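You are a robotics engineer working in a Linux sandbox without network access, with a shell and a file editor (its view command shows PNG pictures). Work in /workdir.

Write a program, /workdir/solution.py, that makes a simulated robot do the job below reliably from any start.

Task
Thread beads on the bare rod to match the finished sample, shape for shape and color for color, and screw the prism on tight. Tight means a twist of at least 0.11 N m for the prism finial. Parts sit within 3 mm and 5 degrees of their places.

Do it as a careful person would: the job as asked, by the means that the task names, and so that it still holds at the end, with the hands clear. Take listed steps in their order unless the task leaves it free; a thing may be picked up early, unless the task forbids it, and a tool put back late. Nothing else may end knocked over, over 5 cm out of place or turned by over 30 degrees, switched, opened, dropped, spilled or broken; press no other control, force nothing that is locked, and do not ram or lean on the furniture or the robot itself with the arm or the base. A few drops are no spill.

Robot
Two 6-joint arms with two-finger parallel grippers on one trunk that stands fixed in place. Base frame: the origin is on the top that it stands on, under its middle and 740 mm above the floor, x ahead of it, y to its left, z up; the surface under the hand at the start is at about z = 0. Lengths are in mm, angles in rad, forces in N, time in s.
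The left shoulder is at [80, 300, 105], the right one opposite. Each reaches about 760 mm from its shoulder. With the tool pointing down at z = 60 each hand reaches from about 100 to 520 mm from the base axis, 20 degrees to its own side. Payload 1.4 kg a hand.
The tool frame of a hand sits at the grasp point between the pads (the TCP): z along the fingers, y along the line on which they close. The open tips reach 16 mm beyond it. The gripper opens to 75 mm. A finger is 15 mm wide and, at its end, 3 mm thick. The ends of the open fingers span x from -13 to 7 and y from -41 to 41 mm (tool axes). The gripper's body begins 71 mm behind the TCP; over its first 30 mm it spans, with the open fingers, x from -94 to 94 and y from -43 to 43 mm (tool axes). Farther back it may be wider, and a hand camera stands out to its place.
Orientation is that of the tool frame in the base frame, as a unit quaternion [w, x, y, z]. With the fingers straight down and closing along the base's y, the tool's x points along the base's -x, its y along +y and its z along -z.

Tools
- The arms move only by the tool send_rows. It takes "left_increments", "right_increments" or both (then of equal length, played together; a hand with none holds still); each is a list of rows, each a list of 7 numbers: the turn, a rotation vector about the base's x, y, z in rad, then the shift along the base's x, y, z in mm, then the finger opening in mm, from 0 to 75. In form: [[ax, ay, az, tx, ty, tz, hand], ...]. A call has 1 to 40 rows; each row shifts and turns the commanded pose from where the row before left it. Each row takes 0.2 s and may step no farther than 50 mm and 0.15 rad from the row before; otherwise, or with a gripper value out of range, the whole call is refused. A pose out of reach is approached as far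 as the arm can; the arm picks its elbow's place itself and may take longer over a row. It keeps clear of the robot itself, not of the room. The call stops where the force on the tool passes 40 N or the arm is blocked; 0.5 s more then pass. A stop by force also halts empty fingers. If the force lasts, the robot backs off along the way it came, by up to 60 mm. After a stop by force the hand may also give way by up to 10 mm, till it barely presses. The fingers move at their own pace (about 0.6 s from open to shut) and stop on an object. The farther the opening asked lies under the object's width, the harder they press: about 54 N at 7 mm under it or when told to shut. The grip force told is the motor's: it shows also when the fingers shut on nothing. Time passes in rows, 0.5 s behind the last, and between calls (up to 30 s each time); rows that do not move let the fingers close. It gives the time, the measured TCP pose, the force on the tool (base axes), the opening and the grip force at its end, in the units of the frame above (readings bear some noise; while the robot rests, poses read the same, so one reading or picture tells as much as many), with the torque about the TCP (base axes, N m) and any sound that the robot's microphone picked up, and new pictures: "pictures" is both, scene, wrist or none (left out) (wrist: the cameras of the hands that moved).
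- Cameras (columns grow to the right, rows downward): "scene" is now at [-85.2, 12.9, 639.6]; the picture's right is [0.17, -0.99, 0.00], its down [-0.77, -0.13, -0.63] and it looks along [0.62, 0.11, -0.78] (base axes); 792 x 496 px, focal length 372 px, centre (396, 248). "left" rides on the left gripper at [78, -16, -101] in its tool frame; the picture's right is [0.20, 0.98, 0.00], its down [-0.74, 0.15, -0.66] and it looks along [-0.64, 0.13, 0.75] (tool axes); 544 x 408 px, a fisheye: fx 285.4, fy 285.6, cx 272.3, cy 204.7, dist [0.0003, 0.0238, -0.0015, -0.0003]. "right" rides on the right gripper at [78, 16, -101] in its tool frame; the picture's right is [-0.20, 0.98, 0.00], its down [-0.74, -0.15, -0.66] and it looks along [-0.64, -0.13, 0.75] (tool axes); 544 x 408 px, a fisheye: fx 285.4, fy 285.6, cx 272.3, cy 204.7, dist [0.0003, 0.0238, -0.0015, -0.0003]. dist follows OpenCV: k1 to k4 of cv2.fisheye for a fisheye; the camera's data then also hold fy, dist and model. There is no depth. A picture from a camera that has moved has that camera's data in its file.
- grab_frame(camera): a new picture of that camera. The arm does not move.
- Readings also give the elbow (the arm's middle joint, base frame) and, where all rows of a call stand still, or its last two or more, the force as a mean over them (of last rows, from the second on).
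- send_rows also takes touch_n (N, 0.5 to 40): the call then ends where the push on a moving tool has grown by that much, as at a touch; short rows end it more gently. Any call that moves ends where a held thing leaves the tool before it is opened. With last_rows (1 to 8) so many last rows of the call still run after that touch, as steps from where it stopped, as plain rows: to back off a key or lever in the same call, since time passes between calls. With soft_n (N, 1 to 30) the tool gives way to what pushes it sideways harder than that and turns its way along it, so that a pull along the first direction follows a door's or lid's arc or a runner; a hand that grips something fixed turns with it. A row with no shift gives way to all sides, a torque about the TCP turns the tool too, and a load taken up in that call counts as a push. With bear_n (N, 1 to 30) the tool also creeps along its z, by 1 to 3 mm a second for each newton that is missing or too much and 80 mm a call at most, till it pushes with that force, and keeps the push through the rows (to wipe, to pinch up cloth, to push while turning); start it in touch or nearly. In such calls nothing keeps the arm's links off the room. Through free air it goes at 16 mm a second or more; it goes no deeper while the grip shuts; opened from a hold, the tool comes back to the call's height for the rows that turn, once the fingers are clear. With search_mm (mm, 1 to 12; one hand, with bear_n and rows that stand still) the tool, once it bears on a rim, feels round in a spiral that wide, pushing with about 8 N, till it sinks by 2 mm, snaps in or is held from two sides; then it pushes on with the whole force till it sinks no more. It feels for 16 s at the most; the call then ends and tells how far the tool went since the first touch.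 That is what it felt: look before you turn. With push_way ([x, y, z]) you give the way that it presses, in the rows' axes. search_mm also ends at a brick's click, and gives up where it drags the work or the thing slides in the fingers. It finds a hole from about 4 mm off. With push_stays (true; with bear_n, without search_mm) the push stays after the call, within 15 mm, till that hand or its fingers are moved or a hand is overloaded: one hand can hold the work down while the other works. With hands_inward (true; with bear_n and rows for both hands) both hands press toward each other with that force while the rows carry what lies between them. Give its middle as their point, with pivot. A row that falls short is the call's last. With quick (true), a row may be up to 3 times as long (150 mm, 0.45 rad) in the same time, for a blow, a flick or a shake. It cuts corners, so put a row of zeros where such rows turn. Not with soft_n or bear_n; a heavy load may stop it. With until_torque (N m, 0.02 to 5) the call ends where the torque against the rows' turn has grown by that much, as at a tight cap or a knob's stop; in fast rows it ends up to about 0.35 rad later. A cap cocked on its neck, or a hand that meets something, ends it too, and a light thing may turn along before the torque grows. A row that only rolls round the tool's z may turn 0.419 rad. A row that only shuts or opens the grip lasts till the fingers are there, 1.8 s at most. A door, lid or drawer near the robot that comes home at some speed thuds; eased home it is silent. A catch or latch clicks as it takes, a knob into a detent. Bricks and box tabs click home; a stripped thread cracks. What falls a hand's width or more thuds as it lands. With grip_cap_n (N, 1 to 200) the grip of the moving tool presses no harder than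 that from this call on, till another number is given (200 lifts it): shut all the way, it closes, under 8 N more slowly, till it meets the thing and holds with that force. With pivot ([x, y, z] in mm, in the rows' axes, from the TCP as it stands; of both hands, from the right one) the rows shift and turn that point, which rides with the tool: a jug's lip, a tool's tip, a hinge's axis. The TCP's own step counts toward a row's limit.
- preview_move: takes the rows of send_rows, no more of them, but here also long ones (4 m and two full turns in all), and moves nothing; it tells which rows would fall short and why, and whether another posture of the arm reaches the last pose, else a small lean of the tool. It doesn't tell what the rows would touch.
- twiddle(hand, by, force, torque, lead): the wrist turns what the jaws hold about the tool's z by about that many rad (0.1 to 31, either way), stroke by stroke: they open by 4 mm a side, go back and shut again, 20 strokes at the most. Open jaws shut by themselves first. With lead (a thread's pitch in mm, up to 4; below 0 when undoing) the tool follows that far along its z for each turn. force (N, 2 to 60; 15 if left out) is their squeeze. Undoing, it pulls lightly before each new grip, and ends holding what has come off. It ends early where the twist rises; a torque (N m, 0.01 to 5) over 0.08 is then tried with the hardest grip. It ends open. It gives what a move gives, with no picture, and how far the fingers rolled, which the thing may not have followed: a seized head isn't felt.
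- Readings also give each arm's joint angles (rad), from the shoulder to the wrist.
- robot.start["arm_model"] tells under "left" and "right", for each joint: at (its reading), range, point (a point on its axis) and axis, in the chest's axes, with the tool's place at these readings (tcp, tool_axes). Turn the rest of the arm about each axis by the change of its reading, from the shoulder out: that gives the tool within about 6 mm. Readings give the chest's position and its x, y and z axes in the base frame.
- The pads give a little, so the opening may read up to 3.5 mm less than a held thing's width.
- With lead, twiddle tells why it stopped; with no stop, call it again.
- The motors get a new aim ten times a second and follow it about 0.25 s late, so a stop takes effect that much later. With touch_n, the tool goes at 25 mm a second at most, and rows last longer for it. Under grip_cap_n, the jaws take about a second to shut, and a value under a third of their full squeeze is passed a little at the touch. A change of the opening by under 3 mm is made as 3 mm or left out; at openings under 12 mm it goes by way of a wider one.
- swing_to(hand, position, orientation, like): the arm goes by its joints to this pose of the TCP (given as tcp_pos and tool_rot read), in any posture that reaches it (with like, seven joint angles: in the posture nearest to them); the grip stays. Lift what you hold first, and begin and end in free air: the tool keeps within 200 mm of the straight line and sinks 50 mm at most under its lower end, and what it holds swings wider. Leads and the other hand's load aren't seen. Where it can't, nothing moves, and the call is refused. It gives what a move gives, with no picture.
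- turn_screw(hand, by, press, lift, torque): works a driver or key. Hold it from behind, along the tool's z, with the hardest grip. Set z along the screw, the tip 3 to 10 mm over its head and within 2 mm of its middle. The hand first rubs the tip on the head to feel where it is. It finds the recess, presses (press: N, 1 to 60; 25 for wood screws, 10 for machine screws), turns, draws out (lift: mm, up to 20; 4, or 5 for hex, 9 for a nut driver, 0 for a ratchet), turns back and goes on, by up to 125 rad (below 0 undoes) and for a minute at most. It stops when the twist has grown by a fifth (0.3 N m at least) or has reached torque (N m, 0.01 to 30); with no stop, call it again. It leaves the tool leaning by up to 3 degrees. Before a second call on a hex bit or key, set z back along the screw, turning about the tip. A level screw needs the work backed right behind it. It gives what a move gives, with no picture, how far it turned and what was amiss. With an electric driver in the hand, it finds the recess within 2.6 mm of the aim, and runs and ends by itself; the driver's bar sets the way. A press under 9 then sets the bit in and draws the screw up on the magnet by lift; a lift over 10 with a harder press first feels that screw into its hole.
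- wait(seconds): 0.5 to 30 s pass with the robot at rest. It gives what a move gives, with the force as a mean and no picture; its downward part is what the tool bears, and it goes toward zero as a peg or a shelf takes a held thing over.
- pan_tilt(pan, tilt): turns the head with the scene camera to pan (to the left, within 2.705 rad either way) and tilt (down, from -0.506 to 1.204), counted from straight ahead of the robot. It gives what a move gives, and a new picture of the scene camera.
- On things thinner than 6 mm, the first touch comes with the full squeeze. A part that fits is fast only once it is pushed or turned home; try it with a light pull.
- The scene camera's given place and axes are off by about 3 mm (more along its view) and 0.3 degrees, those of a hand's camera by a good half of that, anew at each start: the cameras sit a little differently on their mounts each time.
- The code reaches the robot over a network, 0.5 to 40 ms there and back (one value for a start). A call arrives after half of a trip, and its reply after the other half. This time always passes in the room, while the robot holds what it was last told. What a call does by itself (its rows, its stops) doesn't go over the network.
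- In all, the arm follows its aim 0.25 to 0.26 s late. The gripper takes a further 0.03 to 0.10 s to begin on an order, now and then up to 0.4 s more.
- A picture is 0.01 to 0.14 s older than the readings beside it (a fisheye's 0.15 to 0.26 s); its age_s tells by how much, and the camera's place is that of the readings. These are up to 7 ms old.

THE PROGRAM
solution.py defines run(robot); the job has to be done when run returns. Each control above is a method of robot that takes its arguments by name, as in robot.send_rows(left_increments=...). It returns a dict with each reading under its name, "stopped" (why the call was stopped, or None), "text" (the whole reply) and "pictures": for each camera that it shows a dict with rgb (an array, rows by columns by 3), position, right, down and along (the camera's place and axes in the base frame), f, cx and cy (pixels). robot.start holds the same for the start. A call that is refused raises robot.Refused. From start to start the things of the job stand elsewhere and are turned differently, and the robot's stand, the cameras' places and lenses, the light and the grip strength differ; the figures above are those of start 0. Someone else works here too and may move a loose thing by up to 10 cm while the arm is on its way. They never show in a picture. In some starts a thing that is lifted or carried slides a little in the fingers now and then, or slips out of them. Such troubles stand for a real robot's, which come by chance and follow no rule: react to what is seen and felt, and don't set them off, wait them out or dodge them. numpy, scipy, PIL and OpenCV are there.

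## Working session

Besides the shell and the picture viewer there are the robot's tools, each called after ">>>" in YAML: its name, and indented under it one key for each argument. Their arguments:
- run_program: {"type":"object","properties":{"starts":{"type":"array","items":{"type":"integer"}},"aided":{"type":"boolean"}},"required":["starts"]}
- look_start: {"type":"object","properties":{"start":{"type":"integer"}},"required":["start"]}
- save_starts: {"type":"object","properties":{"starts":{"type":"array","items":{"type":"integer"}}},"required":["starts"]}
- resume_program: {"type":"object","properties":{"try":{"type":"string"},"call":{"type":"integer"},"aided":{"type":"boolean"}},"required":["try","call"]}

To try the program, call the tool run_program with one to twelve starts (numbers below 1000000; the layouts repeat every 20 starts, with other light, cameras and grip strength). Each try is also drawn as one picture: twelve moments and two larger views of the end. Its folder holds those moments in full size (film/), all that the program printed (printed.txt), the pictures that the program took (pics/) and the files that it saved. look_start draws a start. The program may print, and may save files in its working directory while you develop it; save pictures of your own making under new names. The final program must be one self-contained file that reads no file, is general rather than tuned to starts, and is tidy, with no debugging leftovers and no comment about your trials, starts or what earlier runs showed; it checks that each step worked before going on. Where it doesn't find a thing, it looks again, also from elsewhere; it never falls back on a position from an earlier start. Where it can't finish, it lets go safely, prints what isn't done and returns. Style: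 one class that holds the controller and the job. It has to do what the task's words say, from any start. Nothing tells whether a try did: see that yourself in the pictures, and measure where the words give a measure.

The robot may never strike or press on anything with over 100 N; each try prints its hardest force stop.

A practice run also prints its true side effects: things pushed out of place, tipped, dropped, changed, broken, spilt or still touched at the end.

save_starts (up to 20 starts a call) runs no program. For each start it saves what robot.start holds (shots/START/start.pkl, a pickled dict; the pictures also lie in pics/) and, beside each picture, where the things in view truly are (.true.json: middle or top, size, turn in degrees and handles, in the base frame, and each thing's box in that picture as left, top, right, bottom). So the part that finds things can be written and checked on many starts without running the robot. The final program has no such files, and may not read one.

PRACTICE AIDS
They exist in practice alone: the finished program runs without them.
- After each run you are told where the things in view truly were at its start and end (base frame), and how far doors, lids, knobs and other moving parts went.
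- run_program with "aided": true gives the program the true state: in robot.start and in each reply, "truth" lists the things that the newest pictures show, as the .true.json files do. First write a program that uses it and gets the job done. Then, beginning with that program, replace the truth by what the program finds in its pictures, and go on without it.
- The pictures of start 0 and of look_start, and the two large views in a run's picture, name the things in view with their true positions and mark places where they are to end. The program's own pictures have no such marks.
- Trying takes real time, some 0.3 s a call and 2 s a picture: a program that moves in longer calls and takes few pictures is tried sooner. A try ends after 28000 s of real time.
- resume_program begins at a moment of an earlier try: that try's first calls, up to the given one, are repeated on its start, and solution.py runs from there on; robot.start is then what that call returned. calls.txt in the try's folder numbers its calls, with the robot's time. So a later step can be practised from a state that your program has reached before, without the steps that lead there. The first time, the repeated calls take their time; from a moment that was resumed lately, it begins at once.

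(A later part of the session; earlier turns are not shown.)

View /workdir/tmp/m.png

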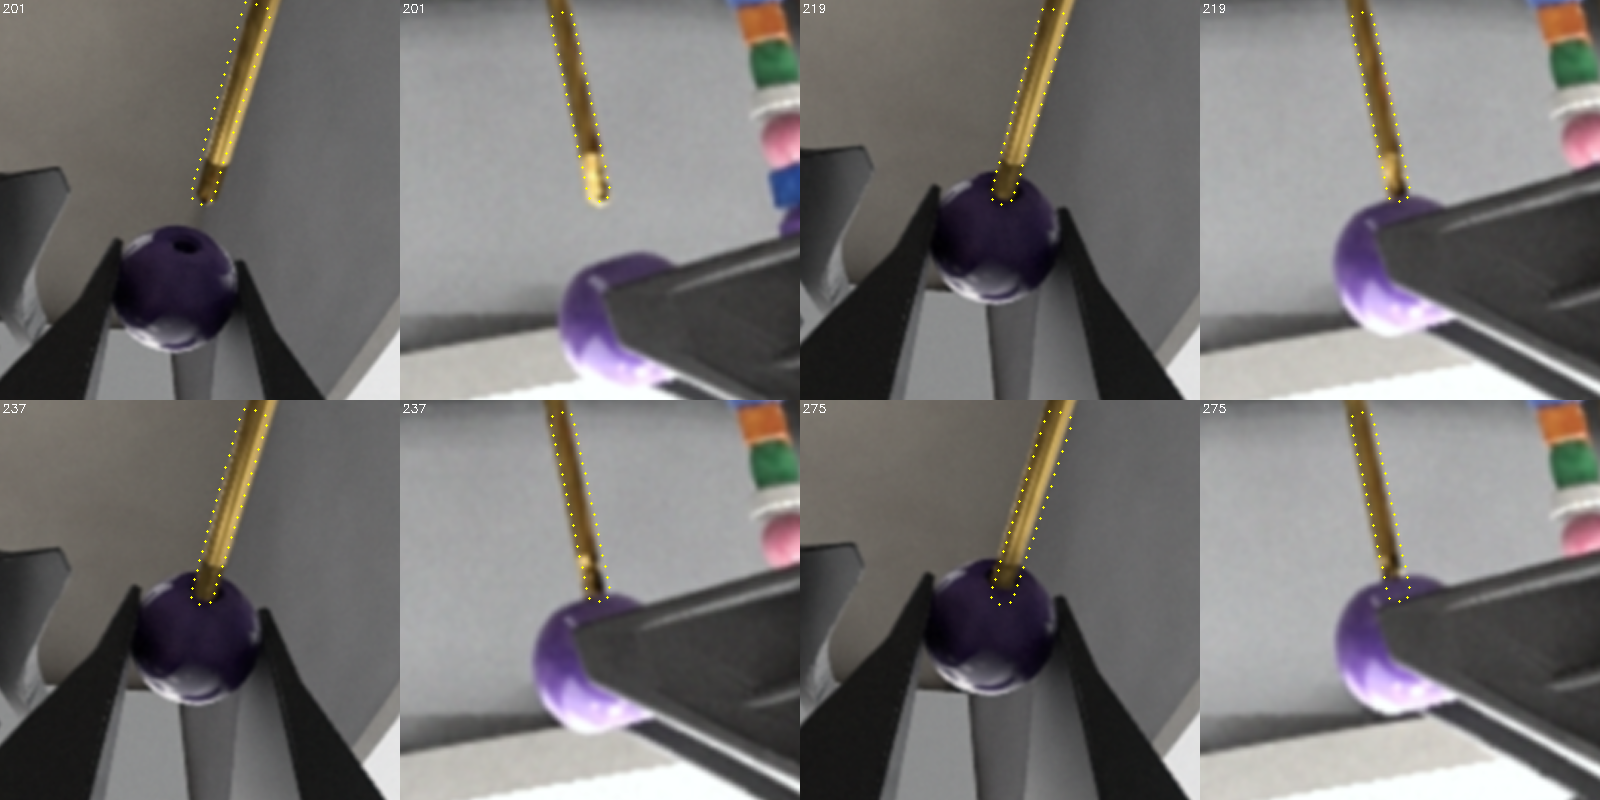

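```bash
cd /workdir && wc -l src/* && cat src/a_geometry.py src/b_outline.py
```

```text
  205 src/a_geometry.py
  152 src/b_outline.py
  111 src/c_paths.py
  248 src/d_finding.py
   72 src/e_calibration.py
  469 src/f_job.py
  529 src/g_handling.py
 1786 total
"""Threads beads on a bare rod to match a finished sample and screws the prism finial on tight.

Lengths are in mm, angles in rad. A thing's own z runs along its hole.
"""
from functools import lru_cache
from types import SimpleNamespace

import cv2
import numpy as np
from scipy.optimize import linear_sum_assignment
from scipy.spatial.transform import Rotation

# ---------------------------------------------------------------- geometry

UP = np.array([0.0, 0.0, 1.0])
LEVEL = np.array([1.0, 1.0, 0.0])
DEG = np.pi / 180


def norm(v):
    return np.linalg.norm(v, axis=-1)


def unit(v):
    return v / (norm(v)[..., None] + 1e-12)


def wrap(angle, period=2 * np.pi):
    return (angle + period / 2) % period - period / 2


def bearing(v):
    return np.arctan2(v[..., 1], v[..., 0])


def apply(R, v):
    return (R @ np.asarray(v, float)[..., None])[..., 0]


def inverse(R):
    return np.swapaxes(R, -1, -2)


def turn(vector):
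    vector = np.array(vector, float)
    return Rotation.from_rotvec(vector.reshape(-1, 3)).as_matrix().reshape(*vector.shape, 3)


def turn_vector(R):
    return Rotation.from_matrix(np.array(R).reshape(-1, 3, 3)).as_rotvec().reshape(R.shape[:-1])


def difference(pose, start):
    """The turn and the shift that lead from one pose (p, R) to another."""
    return np.r_[turn_vector(pose[1] @ start[1].T), pose[0] - start[0]]


def yawed(angle):
    return turn(np.multiply.outer(angle, UP))


def pitched(angle):
    return turn(np.multiply.outer(angle, [0, 1, 0]))


def attitude(heading, lean):
    """Tool axes with level jaws: lean 0 points down, a positive lean points out along the heading."""
    return yawed(heading) @ pitched(np.pi - lean)


def combinations(*values):
    return [grid.ravel() for grid in np.meshgrid(*values, indexing="ij")]


def interpolate(at, along, values):
    return np.stack([np.interp(at, along, column) for column in values.T], -1)


# ---------------------------------------------------------------- the arms

AXES = np.eye(3)[[2, 1, 1, 1, 0, 2]]
LINKS = np.array([[20, 0, 105], [0, 0, 264], [-60, 0, 245], [0, 0, 74], [0, 0, 0], [44, 0, 166.3]])
READINGS = [0, 1, 3, 4, 5, 6]
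UPRIGHT_READING = np.array([0, 0, 0, 0, np.pi / 2, 0])
BACKLASH = 0.00225
STIFFNESS = np.array([80e3, 80e3, 80e3, 10e3, 10e3, 10e3])

# What parts an arm's true pose from its readings: joint offsets (6), shift (3) and tilt (2) of its base,
# shift (3) and turn (3) of its camera on the mount, and sag under its own weight (7).
ERROR_MEAN = np.r_[np.zeros(17), 0.0005, 0.002, 0.005, 0.01, 0.003, 0.002, 0.001]
ERROR_SPREAD = np.r_[0.015, 0.02, 0.025, 0.05, 0.04, 0.09, 10, 5, 5, 0.008, 0.018, 2, 2, 2, 0.003, 0.003, 0.003,
                     0.0004, 0.0015, 0.002, 0.005, 0.002, 0.001, 0.002]
HEAD_ERROR_SPREAD = np.array([3, 3, 5, 0.005, 0.005, 0.005])


def picture_pose(picture):
    u, _, v = np.linalg.svd(np.array([picture["right"], picture["down"], picture["along"]], float).T)
    return np.array(picture["position"], float), u @ v


def tool_reading(reply, side):
    w, x, y, z = reply[side + "_tool_rot"]
    return np.array(reply[side + "_tcp_pos"], float), Rotation.from_quat([x, y, z, w]).as_matrix()


def make_arm(start, side):
    model = start["arm_model"][side]
    mirror = np.sign(model["axis"][0][2])
    signs = np.array([mirror, 1, 1, 1, mirror, mirror])
    limits = np.sort(signs * (np.array(model["range"])[READINGS].T - UPRIGHT_READING), axis=0)
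    p, R = tool_reading(start, side)
    eye, axes = picture_pose(start["pictures"][side])
    return SimpleNamespace(
        side=side, signs=signs, base=LEVEL * np.add(model["point"][0], start["chest position"]),
        low=np.maximum(limits[0] + 0.04, [-1.9, -1.0, 0.45, -2, -1.35, -3]),
        high=np.minimum(limits[1] - 0.04, [1.9, 2, 2.7, 2, 1.35, 3]),
        eye=R.T @ (eye - p), eye_axes=R.T @ axes, errors=ERROR_MEAN.copy(),
        parked=np.array([0.35 * np.sign(p[1]), -0.62, 1.65, 0.6, 0, 0]),
        q=np.zeros(6), play=0.0, aim=(p, R), command=(p, R), lead=np.zeros(6), opening=75.0, width=75.0, load=None, failed=[])


def chain(arm, q):
    """The points of the joints and the TCP, the joints' axes and the tool's axes, as the robot reads them."""
    turns = turn(q[..., None] * AXES)
    R, points, axes = np.eye(3), [arm.base + 0 * q[..., :3]], []
    for i in range(6):
        R = R @ turns[..., i, :, :]
        axes.append(R @ AXES[i])
        points.append(points[-1] + R @ LINKS[i])
    return np.stack(points, -2), np.stack(axes, -2), R


def sag(arm, q):
    points, axes, R = chain(arm, q)
    middles = np.concatenate([(points[..., 1:4, :] + points[..., 2:5, :]) / 2,
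                              points[..., 6:, :] + (R @ [-44, 0, -113])[..., None, :]], -2)
    weights = np.array([13.7, 9.8, 4.5, 9.8]) * (np.arange(6)[:, None] <= [1, 2, 3, 5])
    torque = np.cross(weights @ middles - weights.sum(1)[:, None] * points[..., :6, :], axes)[..., 2] / 1000
    torque[..., 5] = np.cross(R[..., 0], axes[..., 5, :])[..., 2]
    e = arm.errors
    return torque * np.r_[0, e[17:21], e[23]] + np.tanh(torque / 0.1) * np.r_[0, 0, 0, e[21:23], 0]


def true_chain(arm, q, play=0.0):
    e = arm.errors
    points, _, R = chain(arm, q + e[:6] + sag(arm, q) + np.multiply.outer(play, np.eye(6)[0]))
    tilt = turn([e[9], e[10], 0])
    return (points - arm.base) @ tilt.T + arm.base + e[6:9], tilt @ R


def true_pose(arm, q, play=0.0):
    points, R = true_chain(arm, q, play)
    return points[..., 6, :], R


def eye_pose(arm, q, play=0.0):
    p, R = true_pose(arm, q, play)
    return p + R @ (arm.eye + arm.errors[11:14]), R @ turn(arm.errors[14:17]) @ arm.eye_axes


def ideal_joints(arm, p, R):
    wrist = p - R @ LINKS[5] - arm.base
    swing = bearing(wrist)
    M = yawed(-swing) @ R
    pitch = np.arctan2(-M[..., 2, 2], M[..., 0, 2]) + np.pi / 2
    out = norm(wrist[..., :2]) - LINKS[0, 0] - LINKS[3, 2] * np.sin(pitch)
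    up = wrist[..., 2] - LINKS[0, 2] - LINKS[3, 2] * np.cos(pitch)
    upper, fore = norm(LINKS[1:3])
    bend = np.arccos(np.clip((out ** 2 + up ** 2 - upper ** 2 - fore ** 2) / (2 * upper * fore), -1, 1))
    shoulder = np.arctan2(out, up) - np.arctan2(fore * np.sin(bend), upper + fore * np.cos(bend))
    elbow = bend - np.arctan2(LINKS[2, 0], LINKS[2, 2])
    return np.stack([swing, shoulder, elbow, pitch - shoulder - elbow, -np.arcsin(np.clip(M[..., 1, 2], -1, 1)),
                     np.arctan2(M[..., 1, 0], M[..., 1, 1])], -1)


def solve(arm, p, R):
    """The readings at which the tool truly has this pose."""
    ideal = ideal_joints(arm, p, R)
    q = ideal - arm.errors[:6]
    for _ in range(4):
        q = q + wrap(ideal - ideal_joints(arm, *true_pose(arm, q)))
    return q


def slack(arm, q):
    """How far the joints are from a limit, or the wrist from the first joint's axis; below 0 is out of reach."""
    pitch = np.cumsum(q[..., 1:4], -1)
    wrist = np.sin(pitch) @ LINKS[1:4, 2] + np.cos(pitch) @ LINKS[1:4, 0]
    return np.minimum(np.minimum(q - arm.low, arm.high - q).min(-1), (wrist - 70) / 200)


def pressing(arm, q, force):
    """The command at which the soft joints, held at q, press on something with this force."""
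    points, axes, _ = chain(arm, q)
    return q + np.cross(axes, points[6] - points[:6]) @ force / STIFFNESS


def read_joints(arm, reply):
    """The joint readings, sharpened by the finer reading of the TCP."""
    q = arm.signs * (np.array(reply[arm.side + "_joint angles"])[READINGS] - UPRIGHT_READING)
    points, axes, _ = chain(arm, q)
    J = np.cross(axes, points[6] - points[:6])
    return q + J @ np.linalg.solve(J.T @ J + 250 ** 2 * np.eye(3), tool_reading(reply, arm.side)[0] - points[6])


# ---------------------------------------------------------------- the things and their outlines in pictures

def lathe(profile, sides=32):
    radius, z = np.array(profile, float).T
    return apply(yawed(np.arange(sides) * 2 * np.pi / sides)[:, None], np.c_[radius, 0 * z, z]).reshape(-1, 3)


def bead_shape(half, sides=32, tilts=(90,)):
    """A bead from half its profile; besides upright, it can rest with its hole at these tilts in degrees."""
    return SimpleNamespace(vertices=lathe(half + [(r, -z) for r, z in half], sides), sides=sides, tilts=np.r_[0, tilts] * DEG,
                           height=2 * half[-1][1], width=2 * half[0][0] * np.cos(np.pi / sides))


SHAPES = {
    "flat": bead_shape([(17.6, 4.6), (16.5, 5.9), (13.4, 7)]),
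    "round": bead_shape([(np.sqrt(15.55 ** 2 - z * z), z) for z in (0, 3, 5.8, 8.4, 10.7, 12.6, 14)], 32, range(33, 91)),
    "faceted": bead_shape([(16.15, 4.5), (8.7, 13)], 8, (51, 90)),
    "cube": bead_shape([(15.3, 9.7), (10, 11)], 4),
    "barrel": bead_shape([(12.15, 0), (11.8, 4.5), (10.85, 9), (9.4, 13)]),
}
HUES = {"amber": 27, "brass": 43, "green": 140, "blue": 221, "violet": 265, "pink": 342}
FOOT_HALF, FOOT_TOP, SEAT, ROD_TOP, SAMPLE_TOP, PRISM_HALF, PRISM_RADIUS = 55, 31, 36, 263.5, 316, 30, 17
BEDDING = 0.2
FOOT_FACE = lathe([(FOOT_HALF * np.sqrt(2), 0)], 4) @ yawed(np.pi / 4)
NUT = lathe([(10.5, -30), (10.5, -26.5), (8.6, -15)])
NUT_MIDDLE = -22
LIT_RIM = lathe([(17.1, 5.2)])
GLASS = lathe([(8, -15), (16, -6), (16, 9), (0.5, 30)], 16)
FINGER_FACES = np.array([[0, -1, 0, 0], [0, 1, 0.25, 8.5], [1, 0, 0, 8.5], [0, 0, 1, 17], [0, 0, -1, 100],
                         [-0.66, 0, 0.75, 15], [-1, 0, 0, 75]])
OPPONENT = np.array([[1, 1, 1], [2, -1, -1], [0, np.sqrt(3), -np.sqrt(3)]], np.float32).T / 3


def make_view(picture):
    """A picture as lightness and two colour channels, rid of its colour cast, with its camera."""
    rgb = cv2.GaussianBlur(np.asarray(picture["rgb"], np.float32), (0, 0), 0.7)
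    pixels = rgb[::4, ::4].reshape(-1, 3)
    grey = pixels[(np.ptp(pixels, axis=1) < 0.25 * pixels.max(1)) & (pixels.min(1) > 35) & (pixels.max(1) < 240)]
    cast = np.median(grey / grey.mean(1, keepdims=True), axis=0) if len(grey) else 1
    p, R = picture_pose(picture)
    angles = np.linspace(0, np.pi, 1000)
    radii = angles * np.polyval([*picture["dist"][::-1], 1], np.minimum(angles, 1.4) ** 2) if "dist" in picture else None
    return SimpleNamespace(image=(rgb / cast) @ OPPONENT, p=p, R=R, angles=angles, radii=radii, jaws=[],
                           f=np.array([picture["f"], picture.get("fy", picture["f"])]),
                           centre=np.array([picture["cx"], picture["cy"]]))


def project(view, points):
    local = ((points - view.p)[..., None, :] @ view.R)[..., 0, :]
    if view.radii is None:
        return local[..., :2] / np.maximum(local[..., 2:], 1) * view.f + view.centre
    radius = np.interp(np.arctan2(norm(local[..., :2]), local[..., 2]), view.angles, view.radii)
    return unit(local[..., :2]) * radius[..., None] * view.f + view.centre


def ray(view, pixel):
    flat = (pixel - view.centre) / view.f
    angle = np.arctan(norm(flat)) if view.radii is None else np.interp(norm(flat), view.radii, view.angles)
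    return view.R @ np.r_[unit(flat) * np.sin(angle), np.cos(angle)]


def in_frame(view, points, border=8):
    pixels = project(view, points)
    return ((pixels > border) & (pixels < np.array(view.image.shape[1::-1]) - border)).all(-1)


def sample(view, pixels):
    grid = np.float32(pixels).reshape(-1, pixels.shape[-2], 2)
    return cv2.remap(view.image, grid, None, cv2.INTER_LINEAR, borderMode=cv2.BORDER_REPLICATE).reshape(
        *pixels.shape[:-1], 3)


def outline(view, vertices, count=64):
    """Points on the edge that a convex body shows to the camera, their pixels and the outward normals there."""
    pixels = project(view, vertices)
    ring = cv2.convexHull(np.float32(pixels), returnPoints=False)[:, 0]
    ring = np.r_[ring, ring[0]]
    along = np.r_[0, np.cumsum(norm(np.diff(pixels[ring], axis=0)))]
    points = interpolate((np.arange(count) + [[0.5], [0.51]]) * along[-1] / count, along, vertices[ring])
    here, ahead = project(view, points)
    return points[0], here, unit(ahead - here) @ [[0, -1], [1, 0]]


def behind_fingers(view, points):
    covered = np.zeros(len(points), bool)
    for p, R in view.jaws:
        near, far = (((x - p) @ R) @ FINGER_FACES[:, :3].T - FINGER_FACES[:, 3] for x in (points, view.p))
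        crossing = near / (near - far + 1e-9)
        covered |= (np.where(near > 0, np.where(far > 0, 1, crossing), 0).max(1)
                    < np.where(far > 0, np.where(near > 0, 0, crossing), 1).min(1))
    return covered


def contrast(view, colour, pixels, normals):
    """How much these pixels look like the edge of a thing of this colour."""
    step = sample(view, pixels - normals) - sample(view, pixels + normals)
    if colour in HUES:
        return step @ np.float32([0, np.cos(HUES[colour] * DEG), np.sin(HUES[colour] * DEG)])
    return {"white": step[..., 0], "black": -step[..., 0]}.get(colour, norm(step))


def best_shift(view, traces, reach):
    steps = np.arange(-np.ceil(reach), np.ceil(reach) + 1)
    shifts = np.stack(combinations(steps, steps), -1)
    strength = sum(np.log1p(np.maximum(contrast(view, colour, pixels + shifts[:, None], normals), 0) / 3).sum(1)
                   for colour, _, pixels, normals in traces)
    return shifts[np.argmax(strength * (1 - 0.05 * (norm(shifts) / (reach + 1)) ** 2))]


def find_edges(view, colour, pixels, normals):
    """For each pixel: how far along its normal the nearest edge lies, and how much to trust that."""
    offsets = np.arange(-3, 3.1, 0.5)
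    profile = contrast(view, colour, pixels[:, None] + offsets[:, None] * normals[:, None], normals[:, None])
    peak = np.clip(np.argmax(profile * np.exp(-offsets ** 2 / 18), axis=1), 2, len(offsets) - 3)
    before, top, after = (profile[np.arange(len(peak)), peak + k] for k in (-2, 0, 2))
    between = np.clip((after - before) / np.maximum(2 * (2 * top - before - after), 1e-3), -1, 1)
    return offsets[peak] + between, np.clip((top - 1.5) / max(3, 0.4 * np.median(top)), 0, 1)


def fit(views, parts, p, R, spread, reach=0.0, span=np.inf):
    """Moves a body of convex (vertices, colour) parts till its outline lies on the edges in the views.

    spread is the doubt in its shift and turn, reach how far off it is sought, and span how far from its middle
    the outline counts. The result's match runs from 0 to 1; its score tells like shapes apart.
    """
    change, spread = np.zeros(7), np.r_[spread, 0.4] + 1e-4
    for stage in range(0 if reach else 1, 6):
        at, axes, rows = p + change[:3], turn(change[3:6]) @ R, []
        for view in views:
            traces = []
            for vertices, colour in parts:
                trace = outline(view, at + vertices @ axes.T)
                kept = ~behind_fingers(view, trace[0]) & (np.abs((trace[0] - at) @ axes[:, 2]) < span)
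                traces.append((colour, *(x[kept | (kept.sum() < 8)] for x in trace)))
            shift = None if stage else best_shift(view, traces, min(40, reach * view.f[0] / norm(at - view.p)))
            for colour, points, pixels, normals in traces:
                if stage:
                    miss, trust = find_edges(view, colour, pixels + change[6] * normals, normals)
                else:
                    miss, trust = normals @ shift, np.ones(len(normals))
                slope = ((project(view, points + 0.1 * np.eye(3)[:, None]) - pixels) * normals).sum(-1).T / 0.1
                rows.append(np.c_[slope, np.cross(points - at, slope), np.ones(len(miss)), miss, trust])
        rows = np.vstack(rows)
        J, miss, trust = rows[:, :7], rows[:, 7], rows[:, 8]
        weight = 2 * trust / (1 + (miss / (np.inf, 2, 1, 0.6, 0.6, 0.6)[stage]) ** 2)
        step = np.linalg.solve(J.T * weight @ J + np.diag(spread ** -2), J.T @ (weight * miss) - change / spread ** 2)
        change, miss = change + step, miss - J @ step
    return SimpleNamespace(p=p + change[:3], R=turn(change[3:6]) @ R,
                           match=np.mean(trust * np.exp(-miss ** 2)) * np.exp(-(change[6] / 1.5) ** 4),
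                           score=np.mean(trust / (1 + (miss / 0.4) ** 2)) - 0.1 * change[6] ** 2)
```

```bash
cd /workdir && cat src/c_paths.py
```

```text
# ---------------------------------------------------------------- keeping clear of things

FINGER_BALLS = np.array([[2, 1.5, 10, 5.5], [1, 2.5, 0, 7], [-10, 2.5, -2, 7], [-2, 5, -18, 11], [-23, 5, -18, 11],
                         [-8, 9, -46, 18], [-48, 9, -46, 22]])
HAND_BALLS = np.array([[-19, 22, -86, 30], [-19, -22, -86, 30], [-67, 22, -86, 30], [-67, -22, -86, 30],
                       [-44, 0, -125, 36], [10, 0, -125, 18], [50, 0, -118, 18], [86, 0, -110, 20]])
# Each ball on the links: its place along the joints, how far it stands out along the fifth axis, its radius.
LINK_BALLS = np.array([[0.3, 0, 48], [1, 0, 55], [1.25, 0, 45], [1.5, 0, 45], [1.75, 0, 50], [2, 0, 68], [2.25, 0, 62],
                       [2.5, 0, 52], [2.75, 0, 45], [3, 0, 52], [4, 0, 56], [4, -72, 42]])
JOINT_LEVERS = np.array([400, 450, 350, 220, 170, 130])
MARGIN = 22


def block(p, top, radius=0.0, yaw=0.0, half=(0.0, 0.0)):
    """An obstacle: an upright box with rounded sides that stands on the table."""
    return [p[0], p[1], yaw, *half, radius, top]


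def in_batches(function, values, size):
    return np.concatenate([function(batch) for batch in np.array_split(values, 1 + len(values) // size)])


def block_gaps(points, blocks):
    x, y, yaw, half_x, half_y, radius, top = np.float32(blocks).reshape(-1, 7).T
    points = np.float32(points)
    dx, dy, over = points[..., :1] - x, points[..., 1:2] - y, points[..., 2:3] - top
    side = np.sqrt(np.maximum(np.abs(dx * np.cos(yaw) + dy * np.sin(yaw)) - half_x, 0) ** 2
                   + np.maximum(np.abs(dy * np.cos(yaw) - dx * np.sin(yaw)) - half_y, 0) ** 2) - radius
    return np.sqrt((np.maximum(side, 0) ** 2 + np.maximum(over, 0) ** 2).min(-1, initial=1e6))


def ball_gaps(balls, others):
    square = (balls[..., :3] ** 2).sum(-1)[..., None] + (others[..., :3] ** 2).sum(-1)[..., None, :]
    square = np.maximum(square - 2 * balls[..., :3] @ inverse(others[..., :3]), 0)
    return (np.sqrt(square) - others[..., None, :, 3]).min(-1, initial=1e3) - balls[..., 3]


def arm_balls(arm, q, width):
    """Balls (x, y, z, radius) that cover the arm: links, hand, camera, fingers, and last what it holds."""
    points, R = true_chain(arm, q)
    finger = FINGER_BALLS + [0, width / 2, 0, 0]
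    hand = HAND_BALLS + np.outer(HAND_BALLS[:, 0] > 30, [0, arm.eye[1], 0, 0])
    load = [] if arm.load is None else [[*arm.load.p, arm.load.size]]
    tool = np.vstack([hand, finger, finger * [1, -1, 1, 1], *load])
    links = np.maximum(1 - np.abs(LINK_BALLS[:, :1] - np.arange(7)), 0) @ points
    links += LINK_BALLS[:, 1:2] * (R @ yawed(-q[..., 5]))[..., None, :, 0]
    centres = np.concatenate([links, points[..., 6:, :] + tool[:, :3] @ inverse(R)], -2)
    return np.concatenate([centres, 0 * centres[..., :1] + np.r_[LINK_BALLS[:, 2], tool[:, 3]][:, None]], -1)


def clearance(arm, q, room, width=None, tips_down=False):
    """The least gap between the arm and the table, the room's blocks, the other arm and itself."""
    if q.size > 6 * 300:
        return in_batches(lambda some: clearance(arm, some, room, width, tips_down), q.reshape(-1, 6), 200).reshape(q.shape[:-1])
    balls = arm_balls(arm, q, arm.width if width is None else width)
    moving, hand = balls[..., 2:, :], balls[..., len(LINK_BALLS):, :]
    above = balls[..., 2:len(LINK_BALLS) + len(HAND_BALLS) if tips_down else None, :]
    return np.min([(block_gaps(moving, room.blocks) - moving[..., 3]).min(-1), (above[..., 2] - above[..., 3]).min(-1),
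                   ball_gaps(moving, room.balls).min(-1) - 8, ball_gaps(hand, balls[..., :6, :]).min(-1)], axis=0)


def joint_line(start, goal, step=12):
    return np.linspace(start, goal, 2 + int(norm((goal - start) * JOINT_LEVERS) / step))


def find_path(arm, goal, room, random):
    """Postures from the present one to the goal with free, straight lines between them; None if none are found."""
    ends = np.array([arm.q, goal])
    end_gaps, least_slack = clearance(arm, ends, room), min(0, *slack(arm, ends)) - 0.05
    if end_gaps[1] < -3 or slack(arm, goal) < -0.03:
        return None

    def advance(a, b):
        q = joint_line(a, b)
        needed = np.minimum(MARGIN, (end_gaps - 3 + 0.12 * norm((q[:, None] - ends) * JOINT_LEVERS)).min(1))
        free = (clearance(arm, q, room) >= needed) & (slack(arm, q) > least_slack)
        return b if free.all() else q[max(0, np.argmin(free) - 2)]

    def grow(tree, target):
        branch = tree[np.argmin(norm(([branch[-1] for branch in tree] - target) * JOINT_LEVERS))]
        tree.append(branch + [advance(branch[-1], target)])
        return tree[-1][-1]

    trees = [[[arm.q]], [[goal]]]
    for attempt in range(800):
        target = ends.T @ random.dirichlet([0.5, 0.5]) + min(1, attempt / 20) * random.normal([0, -0.3, -0.2, -0.3, 0, 0], 0.5)
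        reached = grow(trees[attempt % 2], target if attempt else goal)
        if grow(trees[1 - attempt % 2], reached) is reached:
            break
    else:
        return None
    corners = trees[0][-1] + trees[1][-1][::-1]
    path, rest = [arm.q], [q for a, b in zip(corners, corners[1:]) for q in joint_line(a, b, 100)[1:]]
    while rest:
        far = next((i for i in range(len(rest))[::-1] if advance(path[-1], rest[i]) is rest[i]), 0)
        path, rest = path + [rest[far]], rest[far + 1:]
    return path


def hidden(eyes, points, room, short=25):
    """Whether something in the room stands between eye and point, the last stretch before the point aside."""
    way = eyes - points
    if way.size > 3 * 150:
        pairs = np.stack(np.broadcast_arrays(eyes, points), 1)
        return in_batches(lambda some: hidden(some[:, 0], some[:, 1], room, short), pairs, 100)
    steps = np.linspace(short, np.maximum(norm(way) - 35, short), 70, axis=-1)
    line = points[..., None, :] + steps[..., None] * unit(way)[..., None, :]
    line = np.concatenate([line, 0 * line[..., :1]], -1)
    return ((block_gaps(line, room.blocks) < 2) | (ball_gaps(line, room.balls) < 0)).any(-1)
```

```bash
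cd /workdir && cat src/d_finding.py
```

```text
# ---------------------------------------------------------------- finding things

WORK_LOW, WORK_HIGH = np.array([-60, -600]), np.array([700, 600])
CLUTTER_TOP = 85
HOLE_POSES = (yawed(np.arange(0, 360, 3) * DEG) @ pitched(np.arange(0, 91, 3) * DEG)[:, None]).reshape(-1, 3, 3)


def table_grid(step, z):
    x, y = np.meshgrid(*(np.arange(a, b, step) for a, b in zip(WORK_LOW, WORK_HIGH)), indexing="ij")
    return np.stack([x, y, 0 * x + z], -1).astype(float)


CELLS = table_grid(5, 0)


def mat_lightness(view):
    grid = table_grid(10, 0)
    seen = in_frame(view, grid)
    return np.median(sample(view, project(view, grid))[seen][:, 0]) if seen.any() else 100.0


def peaks(values, threshold, apart, count):
    values = np.float32(values)
    rows, columns = np.nonzero((values > threshold) & (values >= cv2.dilate(values, np.ones((apart, apart)))))
    return [(rows[i], columns[i]) for i in np.argsort(-values[rows, columns])[:count]]


def colour_masks(values):
    strength = norm(values[..., 1:])
    saturation = (strength > 7) * strength / (values[..., 0] + 1)
    off = np.abs(wrap(bearing(values[..., 1:])[..., None] - DEG * np.float32(list(HUES.values()))))
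    return {colour: (saturation > (0.12 if colour == "pink" else 0.18)) & (off.argmin(-1) == i) & (off[..., i] < 25 * DEG)
            for i, colour in enumerate(HUES)}


def colour_blobs(view, known=()):
    """Colour, line of sight and angular width of each compact patch of a bead's or the nut's colour."""
    masks = colour_masks(view.image)
    brass = masks.pop("brass")
    masks["amber"] |= brass
    for colour, mask in masks.items():
        mask = np.uint8(mask)
        for thing in known:
            if thing.colour == colour and view.key in thing.fits:
                edge = outline(view, thing.p + SHAPES[thing.shape].vertices @ thing.R.T)[1]
                cv2.fillConvexPoly(mask, np.int32(np.round(edge)), 0)
        count, labels, stats, centres = cv2.connectedComponentsWithStats(
            cv2.morphologyEx(mask, cv2.MORPH_OPEN, np.ones((5, 5))))
        for i in range(1, count):
            width, height, area = stats[i, 2:]
            if area > 0.3 * max(width, height) ** 2:
                nut = colour == "amber" and brass[labels == i].mean() > 0.6
                yield "brass" if nut else colour, ray(view, centres[i]), 2 * np.sqrt(area / np.pi) / view.f[0]


def landing(view, way, z):
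    return view.p + way * (z - view.p[2]) / min(way[2], -1e-3)


def disc_spots(view):
    """Places on the table that are lighter or darker all round than their surroundings, as flat beads are."""
    grid = table_grid(2, 9)
    values = sample(view, project(view, grid))
    light, plain = np.log(5 + values[..., 0]), cv2.blur(np.float32(sum(colour_masks(values).values())), (9, 9)) < 0.4
    core, inner, outer = (np.array([np.roll(light, np.round(way * r / 2).astype(int), (0, 1))
                                    for way in yawed(np.arange(16) * np.pi / 8)[:, :2, 0]]) for r in (6, 14, 28))
    for colour, full in (("white", 0.3), ("black", -0.15)):
        score = np.clip(np.r_[core - outer, inner - outer] / full, -1, 1).mean(0) * (plain & in_frame(view, grid))
        for cell in peaks(cv2.blur(score, (5, 5)), 0.5, 21, 6):
            yield colour, grid[cell]


def hole_depths(view, p, length):
    """For each way that the hole of a bead at p may run: how much darker than its rim the hole's mouth shows."""
    axes = HOLE_POSES[:, :, 2]
    facing = axes @ unit(view.p - p)
    mouths = p + np.sign(facing)[:, None] * axes * length / 2
    rings = mouths[:, None] + lathe([(1.5, 0), (5, 0)], 10) @ inverse(HOLE_POSES)
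    light = np.log(5 + sample(view, project(view, rings))[..., 0])
    return np.minimum(np.percentile(light[:, 1::2], 15, axis=1) - light[:, ::2].mean(1), 1) * (np.abs(facing) > 0.35)


def shapes_of(colour):
    return list(SHAPES) if colour in HUES else ["flat"]


def rest_poses(shape, axis):
    """The poses in which a bead can rest with its hole near this axis."""
    model, tilt = SHAPES[shape], np.arctan2(norm(axis[:2]), abs(axis[2]))
    tilt = model.tilts[np.argmin(np.abs(model.tilts - tilt))]
    if tilt == 0:
        return yawed(np.arange(0, 2 * np.pi / model.sides, 0.27))
    return (yawed(bearing(axis)) @ pitched(tilt) @ yawed(np.pi / model.sides))[None]


def fit_loose_bead(view, colour, base, shape, axes, reach):
    """The best fit of a bead that rests on a point with its hole along one of these axes."""
    fits = []
    for R in np.vstack([rest_poses(shape, axis) for axis in axes]):
        vertices, upright = SHAPES[shape].vertices, R[2, 2] > 0.99
        part = (vertices, colour) if colour != "white" else (LIT_RIM, colour) if upright else (vertices, None)
        doubt = 0.3 if upright else 0.02 if shape == "round" else 0.12
        fits.append(fit([view], [part], base + (vertices @ R[2]).max() * UP, R, [3, 3, 3, 0, 0, doubt], reach))
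    return max(fits, key=lambda found: found.score)


def convincing(view, colour, shape, found):
    """Whether a fit is close enough for a new thing, given the depth of colour and the darkness inside it."""
    if shape == "prism":
        return found.match > 0.45
    edge = outline(view, found.p + SHAPES[shape].vertices @ found.R.T)[1]
    rings = sample(view, edge.mean(0) + np.multiply.outer([0.35, 0.55, 0.75, 1.6], edge - edge.mean(0)))
    inside = rings[:3] / (1 + np.median(rings[3, :, 0]))
    depth = np.percentile(norm(inside[..., 1:]), 75)
    if colour == "black":
        return depth < 0.2 and found.match > 0.15 + np.median(inside[..., 0])
    if colour == "white":
        return depth < 0.2 and found.match > 0.77
    return colour != "amber" or depth > 0.26


def fit_threaded_bead(view, colour, base, shape, reach=3):
    """The best fit of a bead that sits on a rod, judged by its flanks alone."""
    model = SHAPES[shape]
    return max((fit([view], [(model.vertices, colour)], base + model.height / 2 * UP, R, [3, 3, 3, 0, 0, 0.3], reach,
                    model.height / 2 - 0.3) for R in rest_poses(shape, UP)), key=lambda found: found.score)


def fit_prism(view, nut, reach):
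    """The best fit of a lying prism whose nut is near a place."""
    return max((fit([view], [(NUT, "brass"), (GLASS, None)], nut - NUT_MIDDLE * axes[:, 2], axes, [3, 3, 3, 0, 0, 0.2], reach)
                for axes in yawed(np.arange(0, 360, 15) * DEG) @ pitched(np.pi / 2)), key=lambda found: found.match)


def fit_nut(view, p):
    """The fit of an upright prism whose middle is near p, by its nut."""
    return fit([view], [(NUT, "brass")], p, np.eye(3), [4, 4, 3, 0, 0, 0], 7)


def rod_part(length):
    return lathe([(2.5, -length), (2.5, -1.2), (1.4, 0)], 16), "brass"


def find_feet(view):
    """The marble feet in a picture, each with whether it carries a bare rod or beads."""
    grid = table_grid(4, FOOT_TOP)
    marble = np.float32((sample(view, project(view, grid))[..., 0] > 1.25 * mat_lightness(view)) & in_frame(view, grid))
    cover = 1.7 * cv2.blur(marble, (23, 23)) - 1.4 * cv2.blur(marble, (45, 45))
    feet = []
    for cell in peaks(cv2.blur(cover, (5, 5)), 0.3, 21, 10):
        foot = max((fit([view], [(FOOT_FACE, "white")], grid[cell], yawed(yaw), [20, 20, 0, 0, 0, 0.3], 22)
                    for yaw in np.arange(0, 90, 10) * DEG), key=lambda found: found.match)
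        column = np.linspace(foot.p, foot.p * LEVEL + ROD_TOP * UP, 100)
        foot.bare = fit([view], [rod_part(220)], column[-1], foot.R, [3, 3, 0, 0.02, 0.02, 0], 6).match > 0.4
        foot.beaded = sum(mask.mean() > 0.04 for mask in colour_masks(sample(view, project(view, column))).values()) > 2
        if foot.match > 0.5:
            feet.append(foot)
    return sorted(feet, key=lambda foot: -foot.match)


def find_wall(view):
    """How far ahead the table meets the wall."""
    x, y = np.meshgrid(np.arange(500, 900, 2.0), np.arange(-600, 600, 4.0), indexing="ij")
    light = np.log(5 + sample(view, project(view, np.stack([x, y, 0 * x], -1)))[..., 0])
    steps = np.abs(np.median(light[6:] - light[:-6], axis=1))
    return x[np.argmax(np.minimum(steps, 0.13)) + 5, 0]


def mark_clutter(view, room, occupied):
    """Marks the table's cells on which something unknown shows; those behind the arms stay as they were."""
    values = sample(view, project(view, CELLS))
    light = values[..., 0] / (1.0 + cv2.medianBlur(np.uint8(np.minimum(values[..., 0], 255)), 45))
    odd = (light < 0.6) | (light > 1.3) | (norm(values[..., 1:]) > 4 + 0.05 * values[..., 0])
    odd &= (cv2.blur(np.float32(odd), (3, 3)) > 0.4) & (CELLS[..., 0] > 72)
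    known = SimpleNamespace(blocks=np.add(room.blocks, [0, 0, 0, 0, 0, 14, 10]), balls=room.balls[:0])
    arms = SimpleNamespace(blocks=[], balls=room.balls + np.outer(room.balls[:, 2] / 20, [0, 0, 0, 1]))
    odd[odd] = ~hidden(view.p, CELLS[odd], known, 0)
    changed = (odd != occupied) & in_frame(view, CELLS)
    occupied[changed] ^= ~hidden(view.p, CELLS[changed], arms, 0)


def clutter_blocks(occupied):
    cells = CELLS[occupied][:, :2]
    tiles, blocks = cells // 60 @ [1, 100], []
    for tile in np.unique(tiles):
        if (tiles == tile).sum() > 3:
            centre, size, angle = cv2.minAreaRect(np.float32(cells[tiles == tile]))
            blocks.append(block(centre, CLUTTER_TOP, 4, angle * DEG, np.array(size) / 2))
    return blocks


def colour_at(views, p):
    """The colour of the bead that sits at p on a rod, seen from the side."""
    votes, lights = dict.fromkeys(HUES, 0.0), []
    for view in views:
        front = p + 11 * unit((view.p - p) * LEVEL) @ yawed(np.linspace(-0.7, 0.7, 9))
        values = sample(view, project(view, front + np.multiply.outer([[-1], [0], [1]], UP)))
        lights.append(np.median(values[..., 0]) / np.median(view.image[:int(view.centre[1]), :, 0]))
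        for colour, mask in colour_masks(values).items():
            votes[colour] += mask.mean() / len(views)
    colour = max(votes, key=votes.get)
    return colour if votes[colour] > 0.35 else "white" if np.mean(lights) > 0.65 else "black"


def centre_on_column(view, p):
    """Shifts a side view so that the coloured beads of a column at p fall on its axis."""
    across, offsets = unit(np.cross(UP, view.p - p)), np.arange(-35, 35.1, 0.5)
    points = p * LEVEL + np.outer(offsets, across) + np.arange(SEAT, ROD_TOP)[:, None, None] * UP
    masks = colour_masks(sample(view, project(view, points[in_frame(view, points).all(1)])))
    rows = np.vstack([mask for colour, mask in masks.items() if colour != "brass"])
    rows = rows[(rows.sum(1) > 36) & (rows.sum(1) < 72)]
    if len(rows):
        view.p = view.p - np.median(rows @ offsets / rows.sum(1)) * across


def read_stack(views, p):
    """The beads on a finished rod from the bottom up, with how well each shape fits; none if they don't add up."""
    def facing(z):
        point = p * LEVEL + z * UP
        clear = [view for view in views if in_frame(view, point, 20) and not behind_fingers(view, point[None])[0]]
        return sorted(clear or views, key=lambda view: abs(unit(view.p - point)[2]))[:2]

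    @lru_cache(maxsize=None)
    def best_from(z):
        if z > top - 10:
            return -2 * abs(z - top), []
        colour = colour_at(facing(z + 7.5), p * LEVEL + (z + 7.5) * UP)
        scores = {shape: np.mean([fit_threaded_bead(view, cue, p * LEVEL + z * UP, shape).score
                                  for view in facing(z + 12) for cue in (colour, None)]) for shape in shapes_of(colour)}
        options = []
        for shape, score in scores.items():
            if score > max(scores.values()) - 0.08:
                merit, above = best_from(z + SHAPES[shape].height)
                options.append((merit + (score - 0.5) * SHAPES[shape].height,
                                [SimpleNamespace(colour=colour, scores={**scores, shape: max(scores.values())}, shape=shape)] + above))
        return max(options, key=lambda option: option[0])

    top = SAMPLE_TOP - 2 * PRISM_HALF
    for view in views:
        centre_on_column(view, p)
    for view in facing(top):
        nut = fit_nut(view, p * LEVEL + (top + PRISM_HALF) * UP)
        view.p = view.p + (nut.match > 0.25) * (top + PRISM_HALF - nut.p[2]) * UP
    beads = best_from(SEAT)[1]
    height = SEAT + sum(SHAPES[bead.shape].height for bead in beads)
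    return beads if abs(height - top) < 5 and min(bead.scores[bead.shape] for bead in beads) > 0.2 else []
```

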